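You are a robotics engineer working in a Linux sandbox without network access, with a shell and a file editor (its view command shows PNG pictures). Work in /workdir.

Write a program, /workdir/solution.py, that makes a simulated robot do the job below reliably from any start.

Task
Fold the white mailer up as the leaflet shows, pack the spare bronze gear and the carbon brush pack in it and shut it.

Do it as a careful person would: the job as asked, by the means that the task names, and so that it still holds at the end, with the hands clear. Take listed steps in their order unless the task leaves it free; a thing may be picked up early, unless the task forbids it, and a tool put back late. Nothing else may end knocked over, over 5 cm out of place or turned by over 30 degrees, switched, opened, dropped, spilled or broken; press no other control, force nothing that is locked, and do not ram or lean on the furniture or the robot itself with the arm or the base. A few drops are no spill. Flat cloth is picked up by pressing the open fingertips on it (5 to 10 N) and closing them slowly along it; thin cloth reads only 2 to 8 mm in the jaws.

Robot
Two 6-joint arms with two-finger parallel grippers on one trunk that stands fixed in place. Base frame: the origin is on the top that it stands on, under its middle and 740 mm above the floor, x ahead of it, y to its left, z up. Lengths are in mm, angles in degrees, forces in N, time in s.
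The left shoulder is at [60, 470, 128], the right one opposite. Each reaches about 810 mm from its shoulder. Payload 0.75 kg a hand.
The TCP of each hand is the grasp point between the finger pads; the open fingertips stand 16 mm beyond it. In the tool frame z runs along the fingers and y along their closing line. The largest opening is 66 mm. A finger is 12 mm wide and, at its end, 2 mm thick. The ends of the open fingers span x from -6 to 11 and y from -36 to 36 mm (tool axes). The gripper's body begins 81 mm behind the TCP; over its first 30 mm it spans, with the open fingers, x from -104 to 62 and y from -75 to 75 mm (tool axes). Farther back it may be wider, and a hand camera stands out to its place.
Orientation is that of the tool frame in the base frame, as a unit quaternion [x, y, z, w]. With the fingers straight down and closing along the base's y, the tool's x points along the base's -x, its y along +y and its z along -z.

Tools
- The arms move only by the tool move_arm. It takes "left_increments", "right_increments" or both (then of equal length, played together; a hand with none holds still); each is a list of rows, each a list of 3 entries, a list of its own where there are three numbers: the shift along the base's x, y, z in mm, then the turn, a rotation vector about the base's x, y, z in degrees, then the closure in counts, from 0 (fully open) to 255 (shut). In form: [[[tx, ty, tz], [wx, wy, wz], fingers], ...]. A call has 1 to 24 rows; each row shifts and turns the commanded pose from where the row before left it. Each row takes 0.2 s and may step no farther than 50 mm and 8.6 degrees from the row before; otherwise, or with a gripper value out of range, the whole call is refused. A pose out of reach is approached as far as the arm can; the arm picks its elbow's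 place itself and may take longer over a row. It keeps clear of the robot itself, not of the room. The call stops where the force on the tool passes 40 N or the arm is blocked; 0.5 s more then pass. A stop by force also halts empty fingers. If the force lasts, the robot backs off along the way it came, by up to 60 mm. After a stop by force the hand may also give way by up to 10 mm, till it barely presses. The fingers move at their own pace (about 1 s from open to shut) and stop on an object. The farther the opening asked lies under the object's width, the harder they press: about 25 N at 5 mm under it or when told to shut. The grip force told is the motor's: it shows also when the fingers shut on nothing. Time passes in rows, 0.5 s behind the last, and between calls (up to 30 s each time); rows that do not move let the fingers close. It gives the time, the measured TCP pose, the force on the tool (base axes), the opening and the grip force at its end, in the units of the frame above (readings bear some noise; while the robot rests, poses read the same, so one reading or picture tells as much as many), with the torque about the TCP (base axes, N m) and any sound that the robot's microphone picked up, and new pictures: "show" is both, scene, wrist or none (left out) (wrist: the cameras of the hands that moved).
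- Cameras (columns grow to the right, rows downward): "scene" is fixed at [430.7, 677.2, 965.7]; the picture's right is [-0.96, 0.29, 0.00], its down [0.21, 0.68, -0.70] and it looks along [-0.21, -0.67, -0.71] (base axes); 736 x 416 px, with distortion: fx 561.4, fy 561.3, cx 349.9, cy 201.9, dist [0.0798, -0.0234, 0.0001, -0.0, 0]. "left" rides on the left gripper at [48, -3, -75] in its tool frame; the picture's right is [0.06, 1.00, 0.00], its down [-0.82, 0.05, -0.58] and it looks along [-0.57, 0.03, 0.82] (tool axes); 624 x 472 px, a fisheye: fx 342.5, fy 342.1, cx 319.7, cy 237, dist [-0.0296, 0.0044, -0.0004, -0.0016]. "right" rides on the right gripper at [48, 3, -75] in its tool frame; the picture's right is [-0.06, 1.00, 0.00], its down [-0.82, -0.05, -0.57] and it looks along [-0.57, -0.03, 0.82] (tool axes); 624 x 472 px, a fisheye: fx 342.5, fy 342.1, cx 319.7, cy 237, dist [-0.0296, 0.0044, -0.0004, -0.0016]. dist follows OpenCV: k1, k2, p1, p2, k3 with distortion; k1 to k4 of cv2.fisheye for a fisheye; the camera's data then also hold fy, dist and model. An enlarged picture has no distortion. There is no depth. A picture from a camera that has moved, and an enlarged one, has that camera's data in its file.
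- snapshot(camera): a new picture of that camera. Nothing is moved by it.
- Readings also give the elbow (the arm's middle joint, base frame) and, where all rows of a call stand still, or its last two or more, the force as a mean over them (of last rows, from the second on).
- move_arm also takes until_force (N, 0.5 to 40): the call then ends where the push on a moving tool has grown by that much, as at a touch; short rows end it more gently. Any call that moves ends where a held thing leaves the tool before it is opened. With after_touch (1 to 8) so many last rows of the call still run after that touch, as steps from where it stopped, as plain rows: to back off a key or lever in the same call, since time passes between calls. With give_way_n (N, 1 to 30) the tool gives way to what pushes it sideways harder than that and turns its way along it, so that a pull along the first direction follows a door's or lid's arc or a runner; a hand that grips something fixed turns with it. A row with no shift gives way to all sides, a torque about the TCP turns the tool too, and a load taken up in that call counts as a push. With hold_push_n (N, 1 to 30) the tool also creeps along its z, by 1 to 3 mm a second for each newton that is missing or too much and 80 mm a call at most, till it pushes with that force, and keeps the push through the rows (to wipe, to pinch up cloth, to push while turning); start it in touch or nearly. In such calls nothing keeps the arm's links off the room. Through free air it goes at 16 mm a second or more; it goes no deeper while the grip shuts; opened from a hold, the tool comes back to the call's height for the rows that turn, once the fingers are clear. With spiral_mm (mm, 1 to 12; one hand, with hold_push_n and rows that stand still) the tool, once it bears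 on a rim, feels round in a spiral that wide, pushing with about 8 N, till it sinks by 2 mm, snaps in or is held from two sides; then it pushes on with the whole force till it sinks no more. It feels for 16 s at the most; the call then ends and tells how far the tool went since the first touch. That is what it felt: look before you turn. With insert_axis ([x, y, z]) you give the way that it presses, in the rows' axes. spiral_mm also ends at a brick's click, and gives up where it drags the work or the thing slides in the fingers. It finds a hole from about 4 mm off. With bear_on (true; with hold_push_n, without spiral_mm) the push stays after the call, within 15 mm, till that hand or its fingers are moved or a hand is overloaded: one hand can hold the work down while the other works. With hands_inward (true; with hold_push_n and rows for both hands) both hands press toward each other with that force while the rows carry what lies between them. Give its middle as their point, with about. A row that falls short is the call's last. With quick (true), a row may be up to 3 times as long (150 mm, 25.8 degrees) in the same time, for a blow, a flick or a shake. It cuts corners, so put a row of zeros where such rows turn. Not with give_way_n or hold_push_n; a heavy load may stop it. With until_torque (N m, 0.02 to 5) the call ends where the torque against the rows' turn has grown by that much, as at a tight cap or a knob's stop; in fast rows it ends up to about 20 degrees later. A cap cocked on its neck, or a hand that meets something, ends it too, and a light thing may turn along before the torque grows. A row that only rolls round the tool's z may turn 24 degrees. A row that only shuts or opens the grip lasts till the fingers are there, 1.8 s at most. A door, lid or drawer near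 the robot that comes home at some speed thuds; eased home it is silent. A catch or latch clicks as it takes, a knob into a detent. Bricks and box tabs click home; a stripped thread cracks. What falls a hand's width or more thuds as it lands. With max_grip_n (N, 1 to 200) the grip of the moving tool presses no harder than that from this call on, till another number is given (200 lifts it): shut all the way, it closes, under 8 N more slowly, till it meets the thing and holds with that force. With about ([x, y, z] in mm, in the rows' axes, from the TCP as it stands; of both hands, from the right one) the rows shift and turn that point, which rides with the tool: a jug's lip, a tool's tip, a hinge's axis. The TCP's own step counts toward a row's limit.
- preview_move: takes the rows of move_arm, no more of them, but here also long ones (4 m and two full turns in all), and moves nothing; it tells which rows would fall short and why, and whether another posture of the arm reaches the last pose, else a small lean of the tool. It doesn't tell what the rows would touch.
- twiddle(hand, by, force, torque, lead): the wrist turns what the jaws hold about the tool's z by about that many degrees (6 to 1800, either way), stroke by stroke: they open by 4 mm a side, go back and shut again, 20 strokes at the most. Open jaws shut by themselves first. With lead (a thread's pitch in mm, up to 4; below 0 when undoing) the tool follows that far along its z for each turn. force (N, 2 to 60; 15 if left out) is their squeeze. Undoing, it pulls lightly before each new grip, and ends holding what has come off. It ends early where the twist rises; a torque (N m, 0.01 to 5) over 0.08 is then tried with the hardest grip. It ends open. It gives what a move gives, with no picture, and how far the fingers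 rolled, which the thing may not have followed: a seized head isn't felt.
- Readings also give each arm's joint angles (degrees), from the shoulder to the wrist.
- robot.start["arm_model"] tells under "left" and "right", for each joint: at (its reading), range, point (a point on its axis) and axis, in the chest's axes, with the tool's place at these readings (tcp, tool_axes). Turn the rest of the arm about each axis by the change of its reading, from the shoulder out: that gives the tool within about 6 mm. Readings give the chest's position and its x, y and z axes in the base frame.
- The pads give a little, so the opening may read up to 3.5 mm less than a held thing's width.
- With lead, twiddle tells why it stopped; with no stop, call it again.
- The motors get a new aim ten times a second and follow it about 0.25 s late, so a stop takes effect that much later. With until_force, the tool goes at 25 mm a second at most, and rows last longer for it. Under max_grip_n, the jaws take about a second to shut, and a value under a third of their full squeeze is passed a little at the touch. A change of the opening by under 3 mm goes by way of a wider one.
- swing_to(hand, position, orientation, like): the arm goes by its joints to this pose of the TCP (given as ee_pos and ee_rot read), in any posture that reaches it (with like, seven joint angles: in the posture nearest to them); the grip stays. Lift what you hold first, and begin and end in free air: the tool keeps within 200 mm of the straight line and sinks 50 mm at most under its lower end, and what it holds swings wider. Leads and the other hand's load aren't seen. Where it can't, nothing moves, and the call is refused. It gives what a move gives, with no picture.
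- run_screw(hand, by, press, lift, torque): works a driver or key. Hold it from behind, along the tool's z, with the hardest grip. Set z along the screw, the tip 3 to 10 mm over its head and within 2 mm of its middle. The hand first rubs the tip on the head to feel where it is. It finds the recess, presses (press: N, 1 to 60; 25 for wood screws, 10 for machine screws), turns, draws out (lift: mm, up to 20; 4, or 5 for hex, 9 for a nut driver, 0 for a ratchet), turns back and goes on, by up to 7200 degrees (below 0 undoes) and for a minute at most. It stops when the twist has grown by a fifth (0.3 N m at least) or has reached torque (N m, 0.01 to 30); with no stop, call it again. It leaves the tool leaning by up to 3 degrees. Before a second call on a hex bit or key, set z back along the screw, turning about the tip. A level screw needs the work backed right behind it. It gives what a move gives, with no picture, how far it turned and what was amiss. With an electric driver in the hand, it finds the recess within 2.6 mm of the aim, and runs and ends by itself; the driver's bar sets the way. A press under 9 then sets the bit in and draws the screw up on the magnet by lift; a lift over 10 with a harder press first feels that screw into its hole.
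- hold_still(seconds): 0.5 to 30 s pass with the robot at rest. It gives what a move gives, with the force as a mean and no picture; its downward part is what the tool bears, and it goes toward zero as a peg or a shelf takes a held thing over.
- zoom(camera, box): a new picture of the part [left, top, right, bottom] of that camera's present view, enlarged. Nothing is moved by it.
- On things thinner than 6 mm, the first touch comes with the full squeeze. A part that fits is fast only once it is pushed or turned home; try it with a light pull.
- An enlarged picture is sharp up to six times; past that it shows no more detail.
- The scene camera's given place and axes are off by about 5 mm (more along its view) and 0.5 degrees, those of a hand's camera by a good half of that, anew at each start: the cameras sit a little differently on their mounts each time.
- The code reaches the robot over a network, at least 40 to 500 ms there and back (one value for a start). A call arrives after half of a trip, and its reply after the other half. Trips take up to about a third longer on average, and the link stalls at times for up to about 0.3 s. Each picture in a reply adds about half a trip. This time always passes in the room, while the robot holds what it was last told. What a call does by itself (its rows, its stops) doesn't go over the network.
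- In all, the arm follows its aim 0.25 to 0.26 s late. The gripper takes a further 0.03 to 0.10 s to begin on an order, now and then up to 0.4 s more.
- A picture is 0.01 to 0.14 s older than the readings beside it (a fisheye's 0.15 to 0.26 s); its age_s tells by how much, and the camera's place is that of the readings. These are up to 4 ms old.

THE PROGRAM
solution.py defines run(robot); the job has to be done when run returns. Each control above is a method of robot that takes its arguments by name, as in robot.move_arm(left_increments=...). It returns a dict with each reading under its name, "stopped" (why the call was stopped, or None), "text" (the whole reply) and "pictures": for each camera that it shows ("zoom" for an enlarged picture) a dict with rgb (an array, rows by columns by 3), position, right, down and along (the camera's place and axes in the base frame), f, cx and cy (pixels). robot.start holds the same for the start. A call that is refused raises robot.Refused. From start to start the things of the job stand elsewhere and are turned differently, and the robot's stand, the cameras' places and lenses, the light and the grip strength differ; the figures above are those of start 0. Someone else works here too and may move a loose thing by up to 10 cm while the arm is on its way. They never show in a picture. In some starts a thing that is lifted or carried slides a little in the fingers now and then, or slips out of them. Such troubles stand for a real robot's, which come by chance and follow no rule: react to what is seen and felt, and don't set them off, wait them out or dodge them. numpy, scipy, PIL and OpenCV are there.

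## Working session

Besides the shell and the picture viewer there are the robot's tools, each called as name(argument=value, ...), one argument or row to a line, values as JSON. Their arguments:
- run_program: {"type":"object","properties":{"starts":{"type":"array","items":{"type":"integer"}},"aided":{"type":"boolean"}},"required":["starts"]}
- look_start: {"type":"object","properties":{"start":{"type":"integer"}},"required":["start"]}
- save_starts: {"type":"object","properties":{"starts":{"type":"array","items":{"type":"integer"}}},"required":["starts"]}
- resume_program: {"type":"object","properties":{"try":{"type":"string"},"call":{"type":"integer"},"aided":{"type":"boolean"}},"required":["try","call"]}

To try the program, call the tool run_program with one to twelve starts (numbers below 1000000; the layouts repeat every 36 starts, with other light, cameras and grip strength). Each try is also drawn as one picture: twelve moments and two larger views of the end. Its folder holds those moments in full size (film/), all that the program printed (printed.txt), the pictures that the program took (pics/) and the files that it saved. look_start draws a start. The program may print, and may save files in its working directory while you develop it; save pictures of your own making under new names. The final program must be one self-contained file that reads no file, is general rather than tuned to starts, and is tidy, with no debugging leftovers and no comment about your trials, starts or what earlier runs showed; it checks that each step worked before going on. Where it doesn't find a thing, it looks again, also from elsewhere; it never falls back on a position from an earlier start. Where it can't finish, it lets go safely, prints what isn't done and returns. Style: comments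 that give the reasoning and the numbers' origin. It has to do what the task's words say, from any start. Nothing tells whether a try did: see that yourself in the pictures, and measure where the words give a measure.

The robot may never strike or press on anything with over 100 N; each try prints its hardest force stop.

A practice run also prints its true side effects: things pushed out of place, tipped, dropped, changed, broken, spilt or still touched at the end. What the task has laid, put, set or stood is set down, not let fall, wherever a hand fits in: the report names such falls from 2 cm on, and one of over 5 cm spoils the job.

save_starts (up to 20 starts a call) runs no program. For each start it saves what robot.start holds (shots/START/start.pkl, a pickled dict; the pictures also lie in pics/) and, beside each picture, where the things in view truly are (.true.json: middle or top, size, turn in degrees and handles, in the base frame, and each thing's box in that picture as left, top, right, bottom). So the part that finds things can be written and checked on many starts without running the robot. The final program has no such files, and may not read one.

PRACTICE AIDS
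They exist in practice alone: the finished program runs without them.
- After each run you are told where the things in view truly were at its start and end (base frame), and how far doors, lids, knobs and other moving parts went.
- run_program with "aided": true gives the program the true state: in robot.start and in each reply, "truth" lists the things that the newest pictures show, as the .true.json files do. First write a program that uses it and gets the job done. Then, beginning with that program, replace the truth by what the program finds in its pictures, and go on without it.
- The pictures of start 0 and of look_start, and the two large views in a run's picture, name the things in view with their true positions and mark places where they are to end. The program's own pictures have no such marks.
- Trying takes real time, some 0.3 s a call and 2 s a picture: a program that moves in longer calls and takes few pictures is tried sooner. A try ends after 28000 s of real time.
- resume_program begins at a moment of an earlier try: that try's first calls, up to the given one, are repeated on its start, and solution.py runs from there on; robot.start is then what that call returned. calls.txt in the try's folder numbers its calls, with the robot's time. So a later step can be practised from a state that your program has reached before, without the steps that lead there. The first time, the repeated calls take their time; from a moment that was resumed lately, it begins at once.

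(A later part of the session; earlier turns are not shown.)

```bash
cd /workdir; wc -l src/*; cat src/75_hems.py
```

```text
    87 src/10_geometry.py
    88 src/20_mailer.py
   141 src/30_arm.py
   275 src/40_tracker.py
   119 src/45_finding.py
   163 src/50_rig.py
   150 src/60_moves.py
   111 src/62_looking.py
   192 src/65_items.py
   267 src/70_walls.py
   129 src/75_hems.py
   140 src/80_lid.py
   176 src/90_job.py
  2038 total


# ---------------------------------------------------------------- side walls
class Hem:
    """One side wall (outer wall, narrow top, inner wall with its tab) and the hand that rolls it over."""
    V = -22
    LATCHED = 89.5, 86, 93

    def __init__(self, rig, hand):
        self.rig, self.hand, self.s = rig, hand, SIDE[hand]
        self.names = [part + SIGN[hand] for part in ('outer', 'top', 'inner')]
        self.broken = False                 # whether the top's crease has been bent yet
        self.pressed = False                # whether it has been pressed from above since it was last rolled

    def axes(self, lean, tilt=10):
        """Tilted toward the front, the hand's small camera stays clear of the standing lid and its wing."""
        return leaning(self.hand, lean, 0, 90) @ spin(EY, tilt)

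    def point(self, angles, along, z=CARD / 2):
        """The point of the inner wall that lies this far from its crease."""
        return on_panel(self.names[2], (self.s * (148.1 + along), self.V, z), **dict(zip(self.names, angles)))

    def move(self, step, *aims, **more):
        return self.rig.move(step=step, touch=HANDS, **{self.hand: list(aims)}, **more)

    def held(self, *angles, strut=0.0):
        """The inner wall between the jaws, pushed along the outer wall toward the floor's crease."""
        push = strut * np.array([-self.s * cosd(angles[0]), 0, -sind(angles[0])])
        return Aim(self.point(angles, 13), self.axes(90 - sum(angles)), SHUT, push)

    def grasp(self):
        flap = Flap(self.names[2], (202.7 * self.s, self.V - 3), (-self.s, 0), 57, 1.0, behind=self.names[:2])
        get_under(self.rig, self.hand, flap, self.axes(15, 0), self.axes(33, 0))
        R = self.axes(35)
        self.move(10, *[by_finger(self.point((o, 3, i), along, 0), R, opening, self.s * EX)
                        for o, i, along, opening in ((6, 38, 44, 66), (9, 42, 35, 52), (10, 42, 24, 38), (10, 42, 14, 24))])
        self.move(4, Aim(self.point((12, 3, 40), 13), R, closure(14)))
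        if self.rig.grip(self.hand, SHUT) < 0.9:
            raise Trouble('the inner wall is not between the fingers')

    def reach(self):
        """How far the fingertips are from the floor's crease."""
        return np.linalg.norm((self.rig.local(self.hand)[0] - (83.3 * self.s, 0, CARD / 2))[::2])

    def break_top(self):
        """Left to itself, the inner crease takes all the bend. Pushed end-on, the narrow top buckles instead."""
        self.move(12, self.held(35, 5, 40), self.held(65, 3, 25), self.held(96, 0, 10))
        checkpoint(self.rig, 'g' + self.hand[0])  # DEV
        self.move(12, self.held(70, 8, 35), self.held(54, 12, 56, strut=3))
        self.move(6, self.held(54, 14, 58, strut=7))
        start = self.reach()
        for newton in (11, 14, 16, 18, 20):
            self.move(3, self.held(54, 20, 54, strut=newton))
            log('   r', round(self.reach() - start, 1))  # DEV
            if self.reach() < start - 8:
                break
        checkpoint(self.rig, 'h' + self.hand[0])  # DEV
        self.broken = True
        self.rig.tracker.expect(8, **dict(zip(self.names, (48, 65, -10))))
        self.move(12, self.held(50, 85, -5), self.held(45, 65, 0))
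        R, point = self.axes(-18), self.point((45, 65, 0), 13)
        self.rig.move(step=20, **{self.hand: [Aim(point - back * R[:, 2], R, closure(opening))
                                              for back, opening in ((0, 25), (20, 50), (55, 62))]})

    def outer(self, u, z, opening, lean):
        return by_finger(np.array([self.s * u, self.V, z]), self.axes(lean), opening, self.s * EX)

    def astride(self, height, top, inner, along):
        """One fingertip on the upright outer wall, the other on the back of the inner wall."""
        a, b = np.array([85.3 * self.s, self.V, height]), self.point((90, top, inner), along, -.5)
        lean = np.degrees(np.arctan2(b[2] - a[2], abs(b[0] - a[0])))
        return Aim((a + b) / 2, self.axes(lean), closure(np.linalg.norm(b - a)))

    def roll(self):
        """The outer finger stands the wall up while the inner one rolls the inner wall over the ears and down."""
        self.pressed = False
        self.rig.tracker.expect(8, **dict(zip(self.names, (50, 28, 72))))      # unless it latches, it springs back to this
        self.rig.move(step=25, **{self.hand: [self.outer(175, 125, 62, 5), self.outer(205, 100, 62, 20), self.outer(200, 45, 62, 33)]})
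        self.move(10, self.outer(160, 45, 62, 33), self.outer(118, 44, 49, 33))
        self.move(10, self.outer(100, 44, 47, 33), self.outer(85.3, 44, 47, 31))
        self.move(7, self.astride(40, 70, 45, 36))
        self.move(7, self.astride(30, 78, 58, 40))
        checkpoint(self.rig, 'o' + self.hand[0])  # DEV
        self.move(7, self.astride(17, 86, 72, 47))
        checkpoint(self.rig, 'p' + self.hand[0])  # DEV
        self.move(4, Aim((77.5 * self.s, self.V, 13), self.axes(0), closure(17)))

    def latch(self):
        """Pinched against the ears, the tab stands over its slot, and a drag downward sends it home with a click.

        The fingers only begin to slide when they are sent some 10 mm below where they are.
        """
        for i, (opening, drag) in enumerate(((7, 15), (7, 17), (6.3, 19))):
            if self.rig.clicks:
                break
            if i:
                self.move(5, *[Aim((78 * self.s, self.V, z), self.axes(0), closure(14)) for z in (15, 19)])
            self.rig.grip(self.hand, closure(opening))
            height = self.rig.local(self.hand)[0][2]
            if not self.rig.clicks:
                self.move(3, Aim((78 * self.s, self.V, max(2, height - drag)), self.axes(0)))
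        self.move(10, *[Aim((80 * self.s, self.V, z), self.axes(0), closure(w)) for w, z in ((14, 14), (30, 18), (45, 80))])

    def doubts(self):
        """What the pictures have to tell. After a click nothing: white on white, they might only mislead."""
        tracker = self.rig.tracker
        tracker.may_have_slid(3, 1.5)
        if self.rig.clicks:
            tracker.expect(.5, **dict(zip(self.names, self.LATCHED)), **{wall + ' ear' + SIGN[self.hand]: 89.5 for wall in ('front', 'back')})
            tracker.expect(2.5, front=86, back=88)
            return ears('left') if self.hand == 'right' else []     # the bracing fingers may have bent these
        shapes = ((48, 65, -10), (55, 55, 55), (50, 28, 72), self.LATCHED) if self.broken else ((0, 0, 0), (8, 3, 25), (30, 5, 30), (50, 5, 30))
        return [[dict(zip(self.names, angles)) for angles in shapes], *STANDING, *ears('left')]

    def hold(self):
        """Hold the box down by this finished wall."""
        top = np.array([80 * self.s, -5, 61.5])
        over = lying(self.hand, top + 15 * EZ, 45, lean=66)
        self.rig.move(**{self.hand: [Aim(over.tip - 20 * over.R[:, 2] + 10 * EZ, over.R, over.grip), over]})
        self.move(5, lying(self.hand, top + 2 * EZ, 45, lean=66), lying(self.hand, top, 45, 15, 66))

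    def hooked(self):
        """A wall that stands by itself without a click has its tab in the slot's mouth, and only wants a push."""
        return self.broken and not self.pressed and self.rig.tracker.angles()[self.names[0]] > 78

    def press_home(self):
        self.pressed = True
        self.hold()
        withdraw(self.rig, self.hand)
```

```bash
cd /workdir; cat src/70_walls.py
```

```text
# ---------------------------------------------------------------- front and back wall, ears
def look_over(rig, doubts=()):
    """Both hands look at the mailer from beside its ends."""
    rig.move(frame=squared_up(rig), **{hand: Aim((170 * s, 0, 110), leaning(hand, 20, 0, 90), OPEN) for hand, s in SIDE.items()})
    locate(rig, *HANDS, doubts=doubts)


def look_in(rig, doubts=()):
    """Both hands look at the half-made box from its front corners."""
    rig.move(**{hand: Aim((160 * s, -20, 95), leaning(hand, 25, 0, 45), OPEN) for hand, s in SIDE.items()})
    locate(rig, *HANDS, doubts=doubts)


def dragging(rig, hand):
    """The aims that press on the flat blank: on the end flap, unless the mast or the hand's own shoulder is too near."""
    (M, origin), s = rig.tracker.frame(), SIDE[hand]
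    for u, v in ((170, 28), (125, 10), (103, -72), (55, -78)):
        point = origin + M @ (u * s, v, 0)
        reach = np.linalg.norm((point - rig.arms[hand].points[0])[:2])
        if np.linalg.norm(point) > 150 and reach > 245:
            break
    newton = np.interp(reach, (245, 320), (3, 7))           # folded up, the arm is stiff, and its friction adds more
    return pressing((u * s, v), leaning(hand, 15, 0, 90), newton)


def drag(rig, place, slack=1.0):
    """Slide the blank to this place under a fingertip at each end."""
    for _ in range(5):
        start = rig.tracker.x[PLACE].copy()
        way = np.array(place) - start
        if np.all(np.abs(way) < slack * np.array([4, 10, np.radians(2)])):
            return
        aims = {hand: dragging(rig, hand) for hand in HANDS}
        rig.move(**{hand: a[0] for hand, a in aims.items()})
        rig.move(step=5, **{hand: a[1:] for hand, a in aims.items()})
        before = [rig.local(hand)[0] for hand in HANDS]
        paths = {}
        for hand, a in aims.items():
            path = paths[hand] = [a[2].moved(*rig.tracker.frame(start + t * way)) for t in np.linspace(0, 1, 7)]
            for aim, last in zip(path[1:], path):
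                aim.force += 0.35 * 7 * unit(aim.tip - last.tip + 1e-6)     # the table's friction
        rig.move(step=12, frame=BASE, **paths)
        after = [rig.arms[hand].pose()[0] for hand in HANDS]
        yaw = np.arctan2(*(after[0] - after[1])[1::-1]) - np.arctan2(*(before[0] - before[1])[1::-1])
        middle = np.mean(after, 0) - turn(EZ, yaw) @ np.mean(before, 0)
        rig.tracker.put(middle[0], middle[1], yaw, 4, 1.5)
        for hand in HANDS:
            rig.goal[hand].tip[:2] = rig.arms[hand].pose()[0][:2]
        lift(rig, 30, *HANDS)
        look_over(rig)
    raise Trouble('the blank could not be slid into place')


def fetch_box(rig):
    """A box that has been pushed aside is taken by its front wall and brought back."""
    for _ in range(3):
        start, angles = rig.tracker.x[PLACE].copy(), rig.tracker.angles()
        way = np.array(BOX_PLACE) - start
        if np.all(np.abs(way) < (28, 22, np.radians(8))) or rig.bent:     # a bent tuck flap would be in the hand's way
            return
        hand = 'left' if way[1] < 0 else 'right'
        at = Aim(on_panel('front', (30 * SIDE[hand], -88, CARD / 2), **angles), leaning(hand, 20, 0, 0))
        way_in = [Aim((150 * SIDE[hand], -75, 110), at.R, closure(40)), Aim(flat(at.tip, 105), at.R)]
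        rig.move(**{hand: way_in})
        rig.move(step=12, **{hand: at})
        if rig.grip(hand, SHUT) > 0.9:
            rig.move(step=10, touch=HANDS, frame=BASE, **{hand: [at.moved(*rig.tracker.frame(start + t * way)) for t in np.linspace(0, 1, 7)]})
            rig.tracker.put(*BOX_PLACE, 6, 3)
        rig.grip(hand, closure(40))
        rig.move(**{hand: way_in[::-1]})
        look_in(rig)


def raise_front_wall(rig):
    """The front wall juts out over the table's edge, so a finger gets under it. Bent over as far as it goes,
    it springs back to nearly upright."""
    shallow = pointing(spin(EX, 33) @ (-sind(12), 0, cosd(12)), -EX)
    holder = leaning('left', 33, 0, -90)
    wall = Flap('front', (-42, -106.2), (0, 1), 57.2, 2.6)
    rig.move(right=lower_finger((-42, -112, 65), shallow), left=[Aim((100, 20, 80), leaning('left', 25, 0, 0), SHUT), Aim((15, 33, 30), holder)])
    hold_down(rig, 'left', (15, 33), holder, 15)
    rig.tracker.may_have_slid(1.5, .5)
    locate(rig, 'right')
    below = rig.tracker.angles()['front'] - 11
    rig.move(step=14, right=wall.path(shallow, (below + 40, -12), (below + 15, -12), (below, -9)))
    rig.move(step=7, touch=HANDS, right=wall.path(shallow, (below, 7)) + wall.sweep(shallow, *[(a, 10) for a in range(0, 46, 9) if a > below]))
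    rig.move(right=wall.sweep(shallow, *[(a, 12) for a in (60, 75, 90, 110, 130)]), step=14, touch=HANDS)
    wall.stiffness = 2.0
    rig.move(right=wall.sweep(shallow, (145, 12), (160, 12), (170, 12)), step=8, touch=HANDS)
    rig.move(right=wall.path(shallow, *[(a, 12) for a in (150, 125, 100, 75, 60)], (60, -25)), step=25)
    rig.tracker.expect(5, **{'front': 77, 'front ear+': -18, 'front ear-': -18})
    rig.tracker.may_have_slid(2, 1)
    lift(rig, 90, *HANDS)
    rig.move(left=Aim((150, 0, 100), leaning('left', 25, 0, 0), OPEN))


def raise_back_wall(rig):
    """The back wall has no free edge: lift it by the lid's wing, then press on it from behind."""
    holder = leaning('left', 33, 0, 90)
    steep, shallow = leaning('right', 15, 0, 90), pointing(spin(EX, 18) @ (-sind(33), 0, cosd(33)), EY)
    wing = Flap('wing-', (-120, 162), (1, 0), 48.4, 0.8)
    rig.move(left=Aim((70, 150, 90), holder, SHUT), right=lower_finger((-124, 162, 60), steep))
    hold_down(rig, 'left', (50, 162), holder, 15)
    get_under(rig, 'right', wing, steep, shallow)

    rig.move(step=8, touch=HANDS, right=[by_finger(on_panel('wing-', (u, 162, 0), **{'wing-': a}), shallow, w, -EX)
                                        for u, a, w in ((-110, 40, 55), (-107, 48, 35))] + [at_wing(0, 14)])
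    if rig.grip('right', SHUT) < 0.9:       # one layer of card reads about 2 mm
        raise Trouble('the wing is not between the fingers')
    checkpoint(rig, 'bw')  # DEV
    swing_lid(rig)


def at_wing(back, opening=0.0, out=0.0, lean=42, toward=-25):
    """The right hand at its wing, leaning outward; the wing's own crease makes up the difference."""
    along = -leaning('right', lean, toward, 0)[:, 2]
    bend = np.degrees(np.arctan2(along @ spin(EX, back) @ EZ, -along[0]))
    R, t = panel_poses({'back': back, 'wing-': bend})['wing-']
    return Aim(R @ (-106, 162, CARD / 2) + t + out * along, tool_axes(-along, R[:, 2]), closure(opening))


def behind_wall(back, u=-60, off=1.0, push=0.0):
    """The right hand's shut fingertips behind the back wall, with the hand kept behind the lid."""
    lean, toward, v = (np.interp(back, (60, 100, 125, 150), values)
                       for values in ((64, 48, 30, 14), (48, 68, 80, 90), (128, 116, 97, 96)))
    R = pointing(-leaning('right', lean, toward, 0)[:, 2], -EX)
    return Aim(on_panel('back', (u, v, -off), back=back), R, SHUT, push * spin(EX, back) @ EZ)


def draw_in(rig):
    """Once the lid is past the mast's foot, slide the blank in so far that it will stand on the table by itself."""
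    way = (rig.edge - 38 - rig.tracker.x[0]) * EX
    if way[0] < 0:
        left, right, before = rig.goal['left'], rig.goal['right'], rig.arms['left'].pose()[0]
        pull = left.force + 0.35 * left.force[2] * EX                       # the table's friction
        rig.move(frame=BASE, step=8, touch=HANDS, right=[Aim(right.tip + t * way, right.R) for t in (0, 1, 1)],
                 left=[Aim(left.tip + t * way, left.R, force=force) for t, force in ((0, pull), (1, pull), (1, left.force))])
        rig.tracker.x[:2] += (rig.arms['left'].pose()[0] - before)[:2]
        rig.tracker.may_have_slid(3, 2)


def swing_lid(rig):
    holder = leaning('left', 35, -50, 90)
    lift(rig, 25, 'left')
    rig.move(left=Aim((62, 20, 30), holder))
    hold_down(rig, 'left', (62, 20), holder, 15)
    rig.move(step=18, touch=HANDS, right=[at_wing(a) for a in range(10, 41, 10)])
    draw_in(rig)
    rig.move(step=18, touch=HANDS, right=[at_wing(a) for a in (50, 60, 70, 80, 87, 75, 60, 50, 42)])
    rig.ease('right')
    lift(rig, 40, 'left')
    holder = leaning('left', 30, 0, 0)
    rig.move(left=[Aim((140, 0, 50), leaning('left', 33, 0, 80)), Aim((185, 14, 35), holder, closure(50))])
    hold_down(rig, 'left', (185, 14), holder, 16, closure(50))
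    # The wing must come to rest bent a little backward, or the side flap would later catch on it. So the
    # hand bends it back by 42 degrees at the far end, and lies down as the lid returns.
    rig.move(step=18, touch=HANDS, right=[at_wing(a, toward=np.interp(a, (95, 145), (-25, 2))) for a in range(55, 146, 10)])
    back = ((130, 45, -3), (115, 49, -7), (100, 56, -8), (85, 64, -3), (70, 72, 4))
    rig.move(step=20, right=[at_wing(a, 0, 0, lean, toward) for a, lean, toward in back]
             + [at_wing(70, opening, out, 72, 4) for opening, out in ((30, 0), (45, 50))])
    rig.tracker.expect(7, **{'back': 67, 'wing-': -15})
    rig.tracker.expect(4, lid=0)
    rig.tracker.may_have_slid(3, 1.5)
    checkpoint(rig, 'bv')  # DEV
    rig.move(right=[Aim((-190, 70, 130), leaning('right', 15, 0, 90)), Aim((-190, 80, 110), leaning('right', 15, 90, 10), OPEN)])
    rig.look('right')
    rig.move(right=[behind_wall(110, -190, 50), behind_wall(80, -180, 30), behind_wall(60, -160, 22), behind_wall(60, -60, 22)])
    rig.move(step=10, touch=HANDS, right=[behind_wall(a, push=min(1.5, (a - 60) / 30)) for a in range(65, 136, 10)])
    checkpoint(rig, 'bu')  # DEV
    rig.move(step=6, touch=HANDS, right=[behind_wall(a, push=f) for a, f in ((143, 4), (149, 10), (153, 19))])
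    rig.move(step=15, right=[behind_wall(a) for a in (148, 135, 120, 105, 90, 75)] + [behind_wall(72, -170, 15)])
    rig.tracker.expect(5, **{'back': 77, 'back ear+': -11, 'back ear-': -11})
    rig.tracker.may_have_slid(3, 2)
    rig.move(right=[behind_wall(110, -190, 50), Aim((-190, 80, 110), leaning('right', 15, 90, 10))])
    lift(rig, 90, 'left')


def hold_far_end(rig, hand):
    """Hold the blank by its flat end flap, out of the other hand's way; two fingertips keep it from turning."""
    R, at = leaning(hand, 35, 0, 0), (115 * SIDE[hand], -3)
    rig.move(**{hand: Aim(flat(at, 0) - 70 * R[:, 2], R, closure(54))})
    hold_down(rig, hand, at, R, 15, closure(54))


# The hand's lean, its direction and that of its camera as an ear goes round: its rail must pass the lid's wing.
EAR_TILTS = {'back': ((46, 46, 46, 35, 38), (-15, -30, -45, -58, -55), (28, 18, 45, 62, 72)),
             'front': ((36, 36, 35, 33, 31), (-22, -22, -18, -12, 0), (95, 95, 95, 95, 95))}


def at_ear(hand, wall, wall_angle, angle, off=4.0, out=35.0, up=9.0, push=False):
    """Shut fingertips low on an ear's outer face: pushed higher up, it would tip its wall instead of folding."""
    s, ear = SIDE[hand], wall + ' ear' + SIGN[hand]
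    hand_axes = leaning(hand, *(np.interp(angle, (-8, 20, 60, 100, 150), values) for values in EAR_TILTS[wall]))
    R, t = panel_poses({wall: wall_angle, ear: angle})[ear]
    point = R @ (s * (80 + out), (49 + up) * (1 if wall == 'back' else -1), -off) + t
    point[2] = max(point[2], 9)             # or the slanting fingertip's corner would catch on the table
    return Aim(point, hand_axes, SHUT, push * R[:, 2] * 1.3 * bending(max(angle, 0)) / out)


def fold_ear(rig, hand, wall):
    """Sweep an ear nearly against its wall; it springs back to a little short of square."""
    ear = wall + ' ear' + SIGN[hand]
    w, e = (rig.tracker.angles()[name] for name in (wall, ear))
    start = at_ear(hand, wall, w, e, off=34 if wall == 'back' else 22, up=14)
    away = SIDE[hand] * 35 * EX
    rig.move(**{hand: [Aim(start.tip + away + 40 * EZ, start.R, SHUT), Aim(start.tip + away, start.R)]})
    rig.move(step=12, **{hand: start})
    rig.move(step=10, touch=HANDS, **{hand: [at_ear(hand, wall, w + 2, a, push=True) for a in np.linspace(e, 150 if wall == 'back' else 164, 12)]})
    back = [at_ear(hand, wall, w, a) for a in (125, 100, 75, 55)]
    rig.move(step=20, **{hand: back + [Aim(back[-1].tip + away + 30 * EZ, back[-1].R)]})
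    rig.tracker.expect(7, **{ear: 85})
    rig.tracker.expect(5, **{wall: w - 7})
    rig.tracker.may_have_slid(2, 1)


def right_front_wall(rig):
    """Folding its ears has bent the front wall out by some 20 degrees. Pushed upright once, it leans like the back wall again."""
    R = leaning('left', 36, -55, 95)

    def at(angle, off=6.0, push=0.0):
        return Aim(on_panel('front', (12, -88, -off), front=angle), R, SHUT, push * EY)

    start = at(50, 14)
    rig.move(left=[Aim((110, -120, 70), R), Aim(start.tip + (0, -27, 35), R), Aim(start.tip - 17 * EY, R), start])
    rig.move(step=8, touch=HANDS, left=[at(angle, push=push) for angle, push in ((65, 0), (78, 1), (90, 2))])
    rig.move(step=20, left=[at(75), at(62, 10), Aim((40, -110, 80), R), Aim((140, -70, 95), R)])
    rig.tracker.expect(4, front=71)


def lying(hand, edge, opening, push=0.0, lean=57):
    """Slanting fingers laid across an upright edge at the hand's end, turned so that the hand clears the wing."""
    R = leaning(hand, lean, 0, 0)
    under = cosd(19) * R[:, 0] + sind(19) * R[:, 2]         # the fingers' lower side; they taper by 19 degrees
    R = spin(under, 20 * SIDE[hand]) @ R
    return Aim(edge + 22 * R[:, 2] - 13 * R[:, 0], R, closure(min(66, opening)), -push * EZ)


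def on_ears(hand, front, back, above=0.0, push=0.0):
    """One finger on the sloping top edge of each folded ear, with the walls at these angles."""
    a, b = (on_panel(wall + ' ear' + SIGN[hand], (114 * SIDE[hand], s * 94.2, CARD / 2),
                     **{wall: angle, wall + ' ear' + SIGN[hand]: 88})
            for wall, angle, s in (('front', front, -1), ('back', back, 1)))
    aim = lying(hand, (a + b) / 2 + above * EZ, cosd(20) * (b[1] - a[1]) - 12, push)
    aim.R = spin(EX, 2.5) @ aim.R           # the front finger a little lower, or the back ear takes all the load
    return aim


def brace_walls(rig, hand):
    """Pressed down and drawn together, the ears pull both walls upright, and their tips hold the blank down."""
    walls, upright = np.array([rig.tracker.angles()[name] for name in ('front', 'back')]), np.array([92, 90])
    over = on_ears(hand, *walls, 15)
    rig.move(**{hand: [Aim(over.tip - 45 * over.R[:, 2] - 5 * EZ, over.R, over.grip), over]})
    rig.move(step=4, touch=HANDS, **{hand: [on_ears(hand, *walls, 0, 3)]
                                     + [on_ears(hand, *(walls + t * (upright - walls)), 0, 6) for t in np.linspace(0, 1, 6)]
                                     + [on_ears(hand, *upright, 0, 15)]})
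    rig.tracker.expect(3, front=86, back=86)
    rig.tracker.may_have_slid(2, 1)
    if abs(rig.lag(hand)[1]) > 6.5:
        raise Trouble('a finger has slipped off its ear')


def withdraw(rig, hand):
    """Lift slanting fingers off what they lie on, and draw them back."""
    lift(rig, rig.goal[hand].tip[2] + 25, hand)
    rig.move(**{hand: Aim((150 * SIDE[hand], -20, 95), leaning(hand, 25, 0, 45), OPEN)})
```

```bash
cd /workdir; cat src/80_lid.py src/90_job.py
```

```text
# ---------------------------------------------------------------- the lid
def at_lid(hand, angles, opening=0.0, out=0.0, push=0.0):
    """A hand astride the standing lid, from the side; it can hold the box down through it."""
    R = leaning(hand, 62, 0, 180)
    return Aim(on_panel('lid', (SIDE[hand] * 46, 160, CARD / 2), **angles) - out * R[:, 2], R, closure(opening), -push * EZ)


def fold_wing(rig, hand, angles):
    """Sweep a wing round with the front finger until it lies against the lid, with the other finger behind that.

    Pinched flat like this, it springs back to about square, and then finds its way into the box by itself.
    """
    s, wing, R = SIDE[hand], 'wing' + SIGN[hand], leaning(hand, 62, 0, 180)
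    behind = on_panel('lid', (60 * s, 160, -1), **angles)[1]

    def at(angle, off=1.0, out=40.0, slack=13.0):           # slack: the two arms may disagree by some 8 mm
        point = on_panel(wing, (s * (71.6 + out), 160, -off), **{**angles, wing: angle})
        return by_finger(point, R, np.clip(behind + slack - point[1], 25 if angle < 90 else 0, 66), -EY)

    start = at(min(angles[wing], 0), 16)
    rig.move(**{hand: [Aim(start.tip + (45 * s, -25, 10), R, start.grip), Aim(start.tip + 30 * s * EX, R), start]})
    rig.move(step=10, touch=HANDS, **{hand: [at(a, out=44) for a in range(15, 91, 15)] + [at(a) for a in (105, 120)]
                                      + [at(135, 1, 36, 9), at(150, 1, 33, 4), at(165, 1, 30, 0)]})
    if rig.grip(hand, SHUT) < 4.3:          # two layers of card read about 6 mm, one about 2
        raise Trouble('a wing is not between the fingers')
    rig.bent.add(wing)
    rig.tracker.expect(5, **{wing: 98})


def at_flap(angles, flap, opening=0.0, out=0.0):
    """The right hand, level, at the side edge of the tuck flap."""
    R, t = panel_poses({**angles, 'flap': flap})['flap']
    return Aim(R @ (-56 - out, 226, CARD / 2) + t, np.column_stack([R[:, 1], np.cross(EX, R[:, 1]), EX]), closure(opening))


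def fold_flap(rig, angles):
    """Turn the tuck flap well past square. It keeps about half of that, and its spring later holds the lid shut."""
    now = angles['flap'] if angles['flap'] > 15 else 0
    first = at_flap(angles, now, 40, 40)
    rig.move(right=[Aim(first.tip + (-40, -20, 10), leaning('right', 55, -15, 130), first.grip), first])
    rig.move(step=15, right=at_flap(angles, now, 40))
    if rig.grip('right', SHUT) < 0.9:
        raise Trouble('the tuck flap is not between the fingers')
    rig.move(step=12, touch=HANDS, right=[at_flap(angles, a) for a in range(20, 141, 20) if a > now])
    rig.bent.add('flap')
    rig.tracker.expect(4, flap=65)
    rig.move(step=20, touch=HANDS, right=[at_flap(angles, a) for a in (110, 85, 68)] + [at_flap(angles, 68, 25), at_flap(angles, 68, 30, 45)])
    rig.move(right=Aim((-165, 15, 150), leaning('right', 70, 0, 180)))


def fold_wings(rig):
    """One hand backs the lid while the other folds its wing; the lid would tilt before a wing bends."""
    fetch_box(rig)
    angles = rig.tracker.angles()
    rig.move(left=[Aim((150, 10, 140), leaning('left', 55, -15, 130), closure(40)), at_lid('left', angles, 40, 95), at_lid('left', angles, 40, 70)])
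    rig.move(step=15, left=at_lid('left', angles, 40))
    rig.grip('left', SHUT)
    rig.move(step=5, left=at_lid('left', angles, push=9))
    if 'flap' not in rig.bent:
        fold_flap(rig, angles)
    else:
        rig.move(right=Aim((-165, 15, 150), leaning('right', 70, 0, 180)))
    checkpoint(rig, 'f')  # DEV
    fold_wing(rig, 'right', angles)
    rig.move(step=15, touch=HANDS, left=[at_lid('left', angles), at_lid('left', angles, 25), at_lid('left', angles, 30, 95)],
             right=Aim(rig.local('right')[0], leaning('right', 62, 0, 180), SHUT, -9 * EZ))
    checkpoint(rig, 'v')  # DEV
    fold_wing(rig, 'left', angles)
    rig.ease('right')
    paths = {}
    for hand in HANDS:
        rear = at_lid(hand, angles).tip + 5 * EY
        paths[hand] = [by_finger(rear + SIDE[hand] * out * EX, leaning(hand, 62, 0, 180), opening, EY)
                       for out, opening in ((0, 12), (5, 32), (20, 50), (45, 60), (90, 60))]
    rig.move(step=15, touch=HANDS, **paths)
    rig.move(**{hand: [Aim((145 * s, 0, 115), leaning(hand, 50, -15, 120)), Aim((150 * s, -20, 115), leaning(hand, 25, 0, 60), OPEN)]
                for hand, s in SIDE.items()})
    rig.tracker.expect(4, lid=angles['lid'])
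    rig.tracker.may_have_slid(3, 2)


def over_lid(lean):
    """The right hand leaning toward the front, and a little outward, or the two hands' rear cameras would meet."""
    return leaning('right', lean, -90, 0) @ spin(EY, -25)


def astride_lid(angles, rise, flap, above=0.0, off=0.0, push=0.0):
    """The right hand's fingertips on the lid, which rises by this angle, and on its flap."""
    angles = {**angles, 'lid': 180 - angles['back'] - rise, 'flap': flap}
    a, b = on_panel('lid', (10, 172, -above), **angles), on_panel('flap', (10, 230, -off), **angles)
    R = over_lid(np.degrees(np.arctan2(a[2] - b[2], a[1] - b[1])))
    return Aim((a + b) / 2, R, closure(min(66, np.linalg.norm(a - b))), -push * EZ)


def on_lid(angles, rise, opening, lean, above=0.0, push=0.0):
    """The right hand's rear fingertip on the lid's back; the hand leans toward the front."""
    point = on_panel('lid', (10, 172, -above), **{**angles, 'lid': 180 - angles['back'] - rise})
    aim = by_finger(point, over_lid(lean), opening, EY)
    aim.force = -push * EZ
    return aim


def tuck_flap_in(rig, angles, rise):
    """Push the lid half down, bend the flap under between the fingers, and lower it behind the front wall."""
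    rig.move(step=10, touch=HANDS, right=[on_lid(angles, r, 0, lean, above) for r, lean, above in
                                          ((rise, -5, 8), (75, -15, 3), (60, -25, 1), (44, -33, 0)) if 44 <= r <= max(rise, 44)]
             + [on_lid(angles, 43, 50, -33), astride_lid(angles, 45, angles['flap'], 0, 5)])
    rig.move(step=5, touch=HANDS, right=[astride_lid(angles, 45, flap) for flap in (80, 96, 114)])
    checkpoint(rig, 'q')  # DEV
    rig.move(step=4, touch=HANDS, right=[astride_lid(angles, r, 114, push=2) for r in (38, 32, 27, 23, 20)])
    see(rig, 'zoom', w=110)  # DEV
    rig.move(step=6, touch=HANDS, right=[on_lid(angles, *place, push=2) for place in ((19, 38, 30), (17, 48, 12), (13, 60, 0))])


def shut_lid(rig):
    angles = rig.tracker.angles()
    rise = 180 - angles['back'] - angles['lid']
    # The creases would tip the light box over, so two fingertips hold it down, just outside the wing's way.
    R, top = leaning('left', 70, 0, 0), np.array([79, 12, 66.5])
    over = on_lid(angles, rise, 0, -3, 20)
    rig.move(left=Aim(top + (10, 0, 14), R, closure(55)),
             right=[Aim((-130, 50, 190), leaning('right', 10, 0, 0), SHUT), Aim(over.tip + 55 * EZ, over.R), over])
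    rig.move(step=5, left=[Aim(top + 2 * EZ, R), Aim(top, R, force=-15 * EZ)])
    checkpoint(rig, 'p')  # DEV
    if rise > 20:
        tuck_flap_in(rig, angles, rise)
    for rise in (8, 4, 0, -3):
        rig.move(step=6, touch=HANDS, right=on_lid(angles, rise, 66, -3, push=3))
        if rig.lag('right')[2] < -4:        # it is down, or something is in its way
            break
    see(rig, 'zoom', w=110)  # DEV
    checkpoint(rig, 's')  # DEV
    goal = rig.goal['right']
    rig.move(step=8, frame=BASE, right=[Aim(goal.tip + up * EZ, goal.R) for up in (6, 25, 70)])
    rig.move(right=Aim((-150, -20, 130), leaning('right', 25, 0, 45)))
    withdraw(rig, 'left')
    rig.tracker.expect(2, back=91, lid=91, flap=88)
    rig.tracker.may_have_slid(3, 2)


# ---------------------------------------------------------------- the job
# Places (x, y, yaw) for the blank, midway between the arms: where the lid can rise past the mast's foot
# (50 mm round the origin), and where both arms reach all of the box.
BACK_PLACE, BOX_PLACE = (303, 5, np.pi / 2), (215, 5, np.pi / 2)
WALLS = [any_angle(wall, 0, 100) for wall in ('front', 'back')]
STANDING = [any_angle(wall, 50, 90, 10) for wall in ('front', 'back')]


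def front_place(rig):
    """Where 22 mm of the front wall jut out; at a far edge, nearer to the right arm, or that couldn't reach."""
    return rig.edge - 84, -0.6 * max(0, rig.edge - 325), np.pi / 2


def ears(hand):
    return [any_angle(wall + ' ear' + SIGN[hand], -40, 140) for wall in ('back', 'front')]


def within(rig, low, high, *names):
    return all(low <= rig.tracker.angles()[name] <= high for name in names)


def let_go(rig):
    """After a mishap: take the load off, set a carried part down, open a little, draw back and go out to the sides."""
    def tolerate(action, *arguments, **more):
        try:
            action(*arguments, **more)
        except Trouble:
            pass

    for hand in HANDS:
        rig.ease(hand)
    if rig.carrying and holds(rig):
        goal = rig.goal['right']
        tolerate(rig.move, frame=BASE, step=6, options={'until_force': 12}, right=Aim(flat(goal.tip, GRIP_HEIGHT), goal.R))
    rig.carrying = False
    for hand in sorted(HANDS, key=lambda hand: -rig.goal[hand].tip[2]):         # the lower hand holds the box
        goal, grip = rig.goal[hand], closure(min(66, rig.arms[hand].width + 14))
        tolerate(rig.move, frame=BASE, step=15, **{hand: [Aim(goal.tip + 2 * EZ, goal.R, grip),
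                                                          Aim(goal.tip + 6 * EZ - 75 * goal.R[:, 2], goal.R)]})
        tip, R = rig.local(hand)
        out = np.array([SIDE[hand] * max(190, SIDE[hand] * tip[0]), tip[1], max(tip[2], 90)])
        upright = leaning(hand, 20, 0, 60)
        tolerate(rig.move, **{hand: [Aim(out, R), Aim(out, upright)]})
        tolerate(rig.move, **{hand: Aim((out[0], -20, out[2]), upright)})            # from behind the lid, any way in would hit it
    rig.tracker.may_have_slid(8, 3)


def see_to(rig, what, action, look, doubts, done, tries=3):
    """Do a step, look at the creases that it may have changed, and do it again as long as it hasn't worked."""
    for _ in range(tries):
        try:
            action()
        except Trouble as trouble:
            print(f'{what}: {trouble}')
            log('NOTE', what, trouble)  # DEV
            let_go(rig)
        look(rig, doubts() if callable(doubts) else doubts)
        checkpoint(rig, what.replace('the ', '').replace(' ', '_'))  # DEV
        if done():
            return
    raise Trouble(f'{what} has not worked')


def get_ready(rig):
    find_blank(rig)
    if abs(rig.tracker.x[2] - np.pi / 2) > 1.2:
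        raise Trouble('the blank lies the wrong way round')
    calibrate(rig)
    find_table_edge(rig)
    see_to(rig, 'making room', lambda: clear_away(rig, [front_place(rig), BACK_PLACE, BOX_PLACE]), look_over, [], lambda: len(rig.places) == 2)


def raise_walls(rig):
    def front():
        drag(rig, front_place(rig))
        checkpoint(rig, 'F')  # DEV
        raise_front_wall(rig)

    def back():
        drag(rig, BACK_PLACE)
        checkpoint(rig, 'B')  # DEV
        raise_back_wall(rig)

    see_to(rig, 'the front wall', front, look_over, WALLS[:1], lambda: within(rig, 64, 100, 'front'))
    see_to(rig, 'the back wall', back, look_over, [WALLS[1], any_angle('lid', -20, 100), any_angle('wing-', -30, 90)], lambda: within(rig, 64, 100, 'back'))


def open_ears(rig, hand):
    """The walls whose ear at this end stands out so far that it would jam the side wall."""
    return [wall for wall in ('back', 'front') if not within(rig, 72, 180, wall + ' ear' + SIGN[hand])]


def fold_ears(rig, hand):
    def fold():
        drag(rig, BOX_PLACE, 3)
        hold_far_end(rig, OTHER[hand])
        for wall in open_ears(rig, hand):
            fold_ear(rig, hand, wall)
        if hand == 'left':
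            right_front_wall(rig)
        lift(rig, 40, OTHER[hand])

    see_to(rig, f'the {hand} ears', fold, look_in, STANDING + ears(hand) + [any_angle('wing' + SIGN[hand], -30, 90)], lambda: not open_ears(rig, hand))


def roll_side_wall(rig, hand):
    other, hem, rig.clicks = OTHER[hand], Hem(rig, hand), 0

    def roll():
        fetch_box(rig)
        if hem.hooked():
            hem.press_home()
            return
        if hand == 'right' and not hem.broken and open_ears(rig, other):
            fold_ears(rig, other)
        waiting = {hand: lower_finger((207 * SIDE[hand], -20, 60), hem.axes(15, 0))}
        rig.move(**waiting)
        if hand == 'right':
            brace_walls(rig, other)
        else:
            Hem(rig, other).hold()
        if not hem.broken:
            for wall in open_ears(rig, hand):
                log('NOTE ear again', wall)  # DEV
                fold_ear(rig, hand, wall)
                rig.move(**waiting)
            hem.grasp()
            hem.break_top()
        hem.roll()
        hem.latch()
        withdraw(rig, other)
        if hand == 'left' and rig.clicks:       # the other wall has been pressed fully home by holding it
            hem.press_home()

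    see_to(rig, f'the {hand} side wall', roll, look_in, hem.doubts, lambda: rig.clicks, tries=5)


def pack_parts(rig):
    for part in PARTS:
        see_to(rig, f'the {part.name}', lambda: pack(rig, part), look_for_parts, [], lambda: in_box(rig, part))


def shut_box(rig):
    def unbent():           # a crease counts as bent once its card has been felt between the fingers and taken round
        return [name for name in ('flap', 'wing+', 'wing-') if name not in rig.bent]

    see_to(rig, 'the wings', lambda: fold_wings(rig), look_in,
           lambda: [any_angle(name, -20, 100) for name in unbent()], lambda: not unbent())
    sprung = [{'lid': lid, 'flap': 65} for lid in range(0, 61, 15)]
    see_to(rig, 'the lid', lambda: shut_lid(rig), look_in, [sprung + [{'lid': 91, 'flap': 88}]],
           lambda: within(rig, 83, 100, 'lid'))
    rig.move(frame=BASE, **{hand: overlooking(hand) for hand in HANDS})


STEPS = (('find the things', get_ready),
         ('raise the front and back wall', raise_walls),
         ('fold the ears in', lambda rig: [fold_ears(rig, hand) for hand in ('right', 'left')]),
         ('roll the side walls over', lambda rig: [roll_side_wall(rig, hand) for hand in ('right', 'left')]),
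         ('pack the gear and the brush pack', pack_parts),
         ('shut the lid', shut_box))


def run(robot):
    rig = Rig(robot)
    for i, (_, step) in enumerate(STEPS):
        try:
            step(rig)
        except (Trouble, robot.Refused) as trouble:
            print(f'Stopped: {trouble}. Not done:', '; '.join(name for name, _ in STEPS[i:]))
            log('Trouble', trouble)  # DEV
            let_go(rig)
            return
    print('The mailer is folded, packed and shut.')
    log('NOTE done')  # DEV
```

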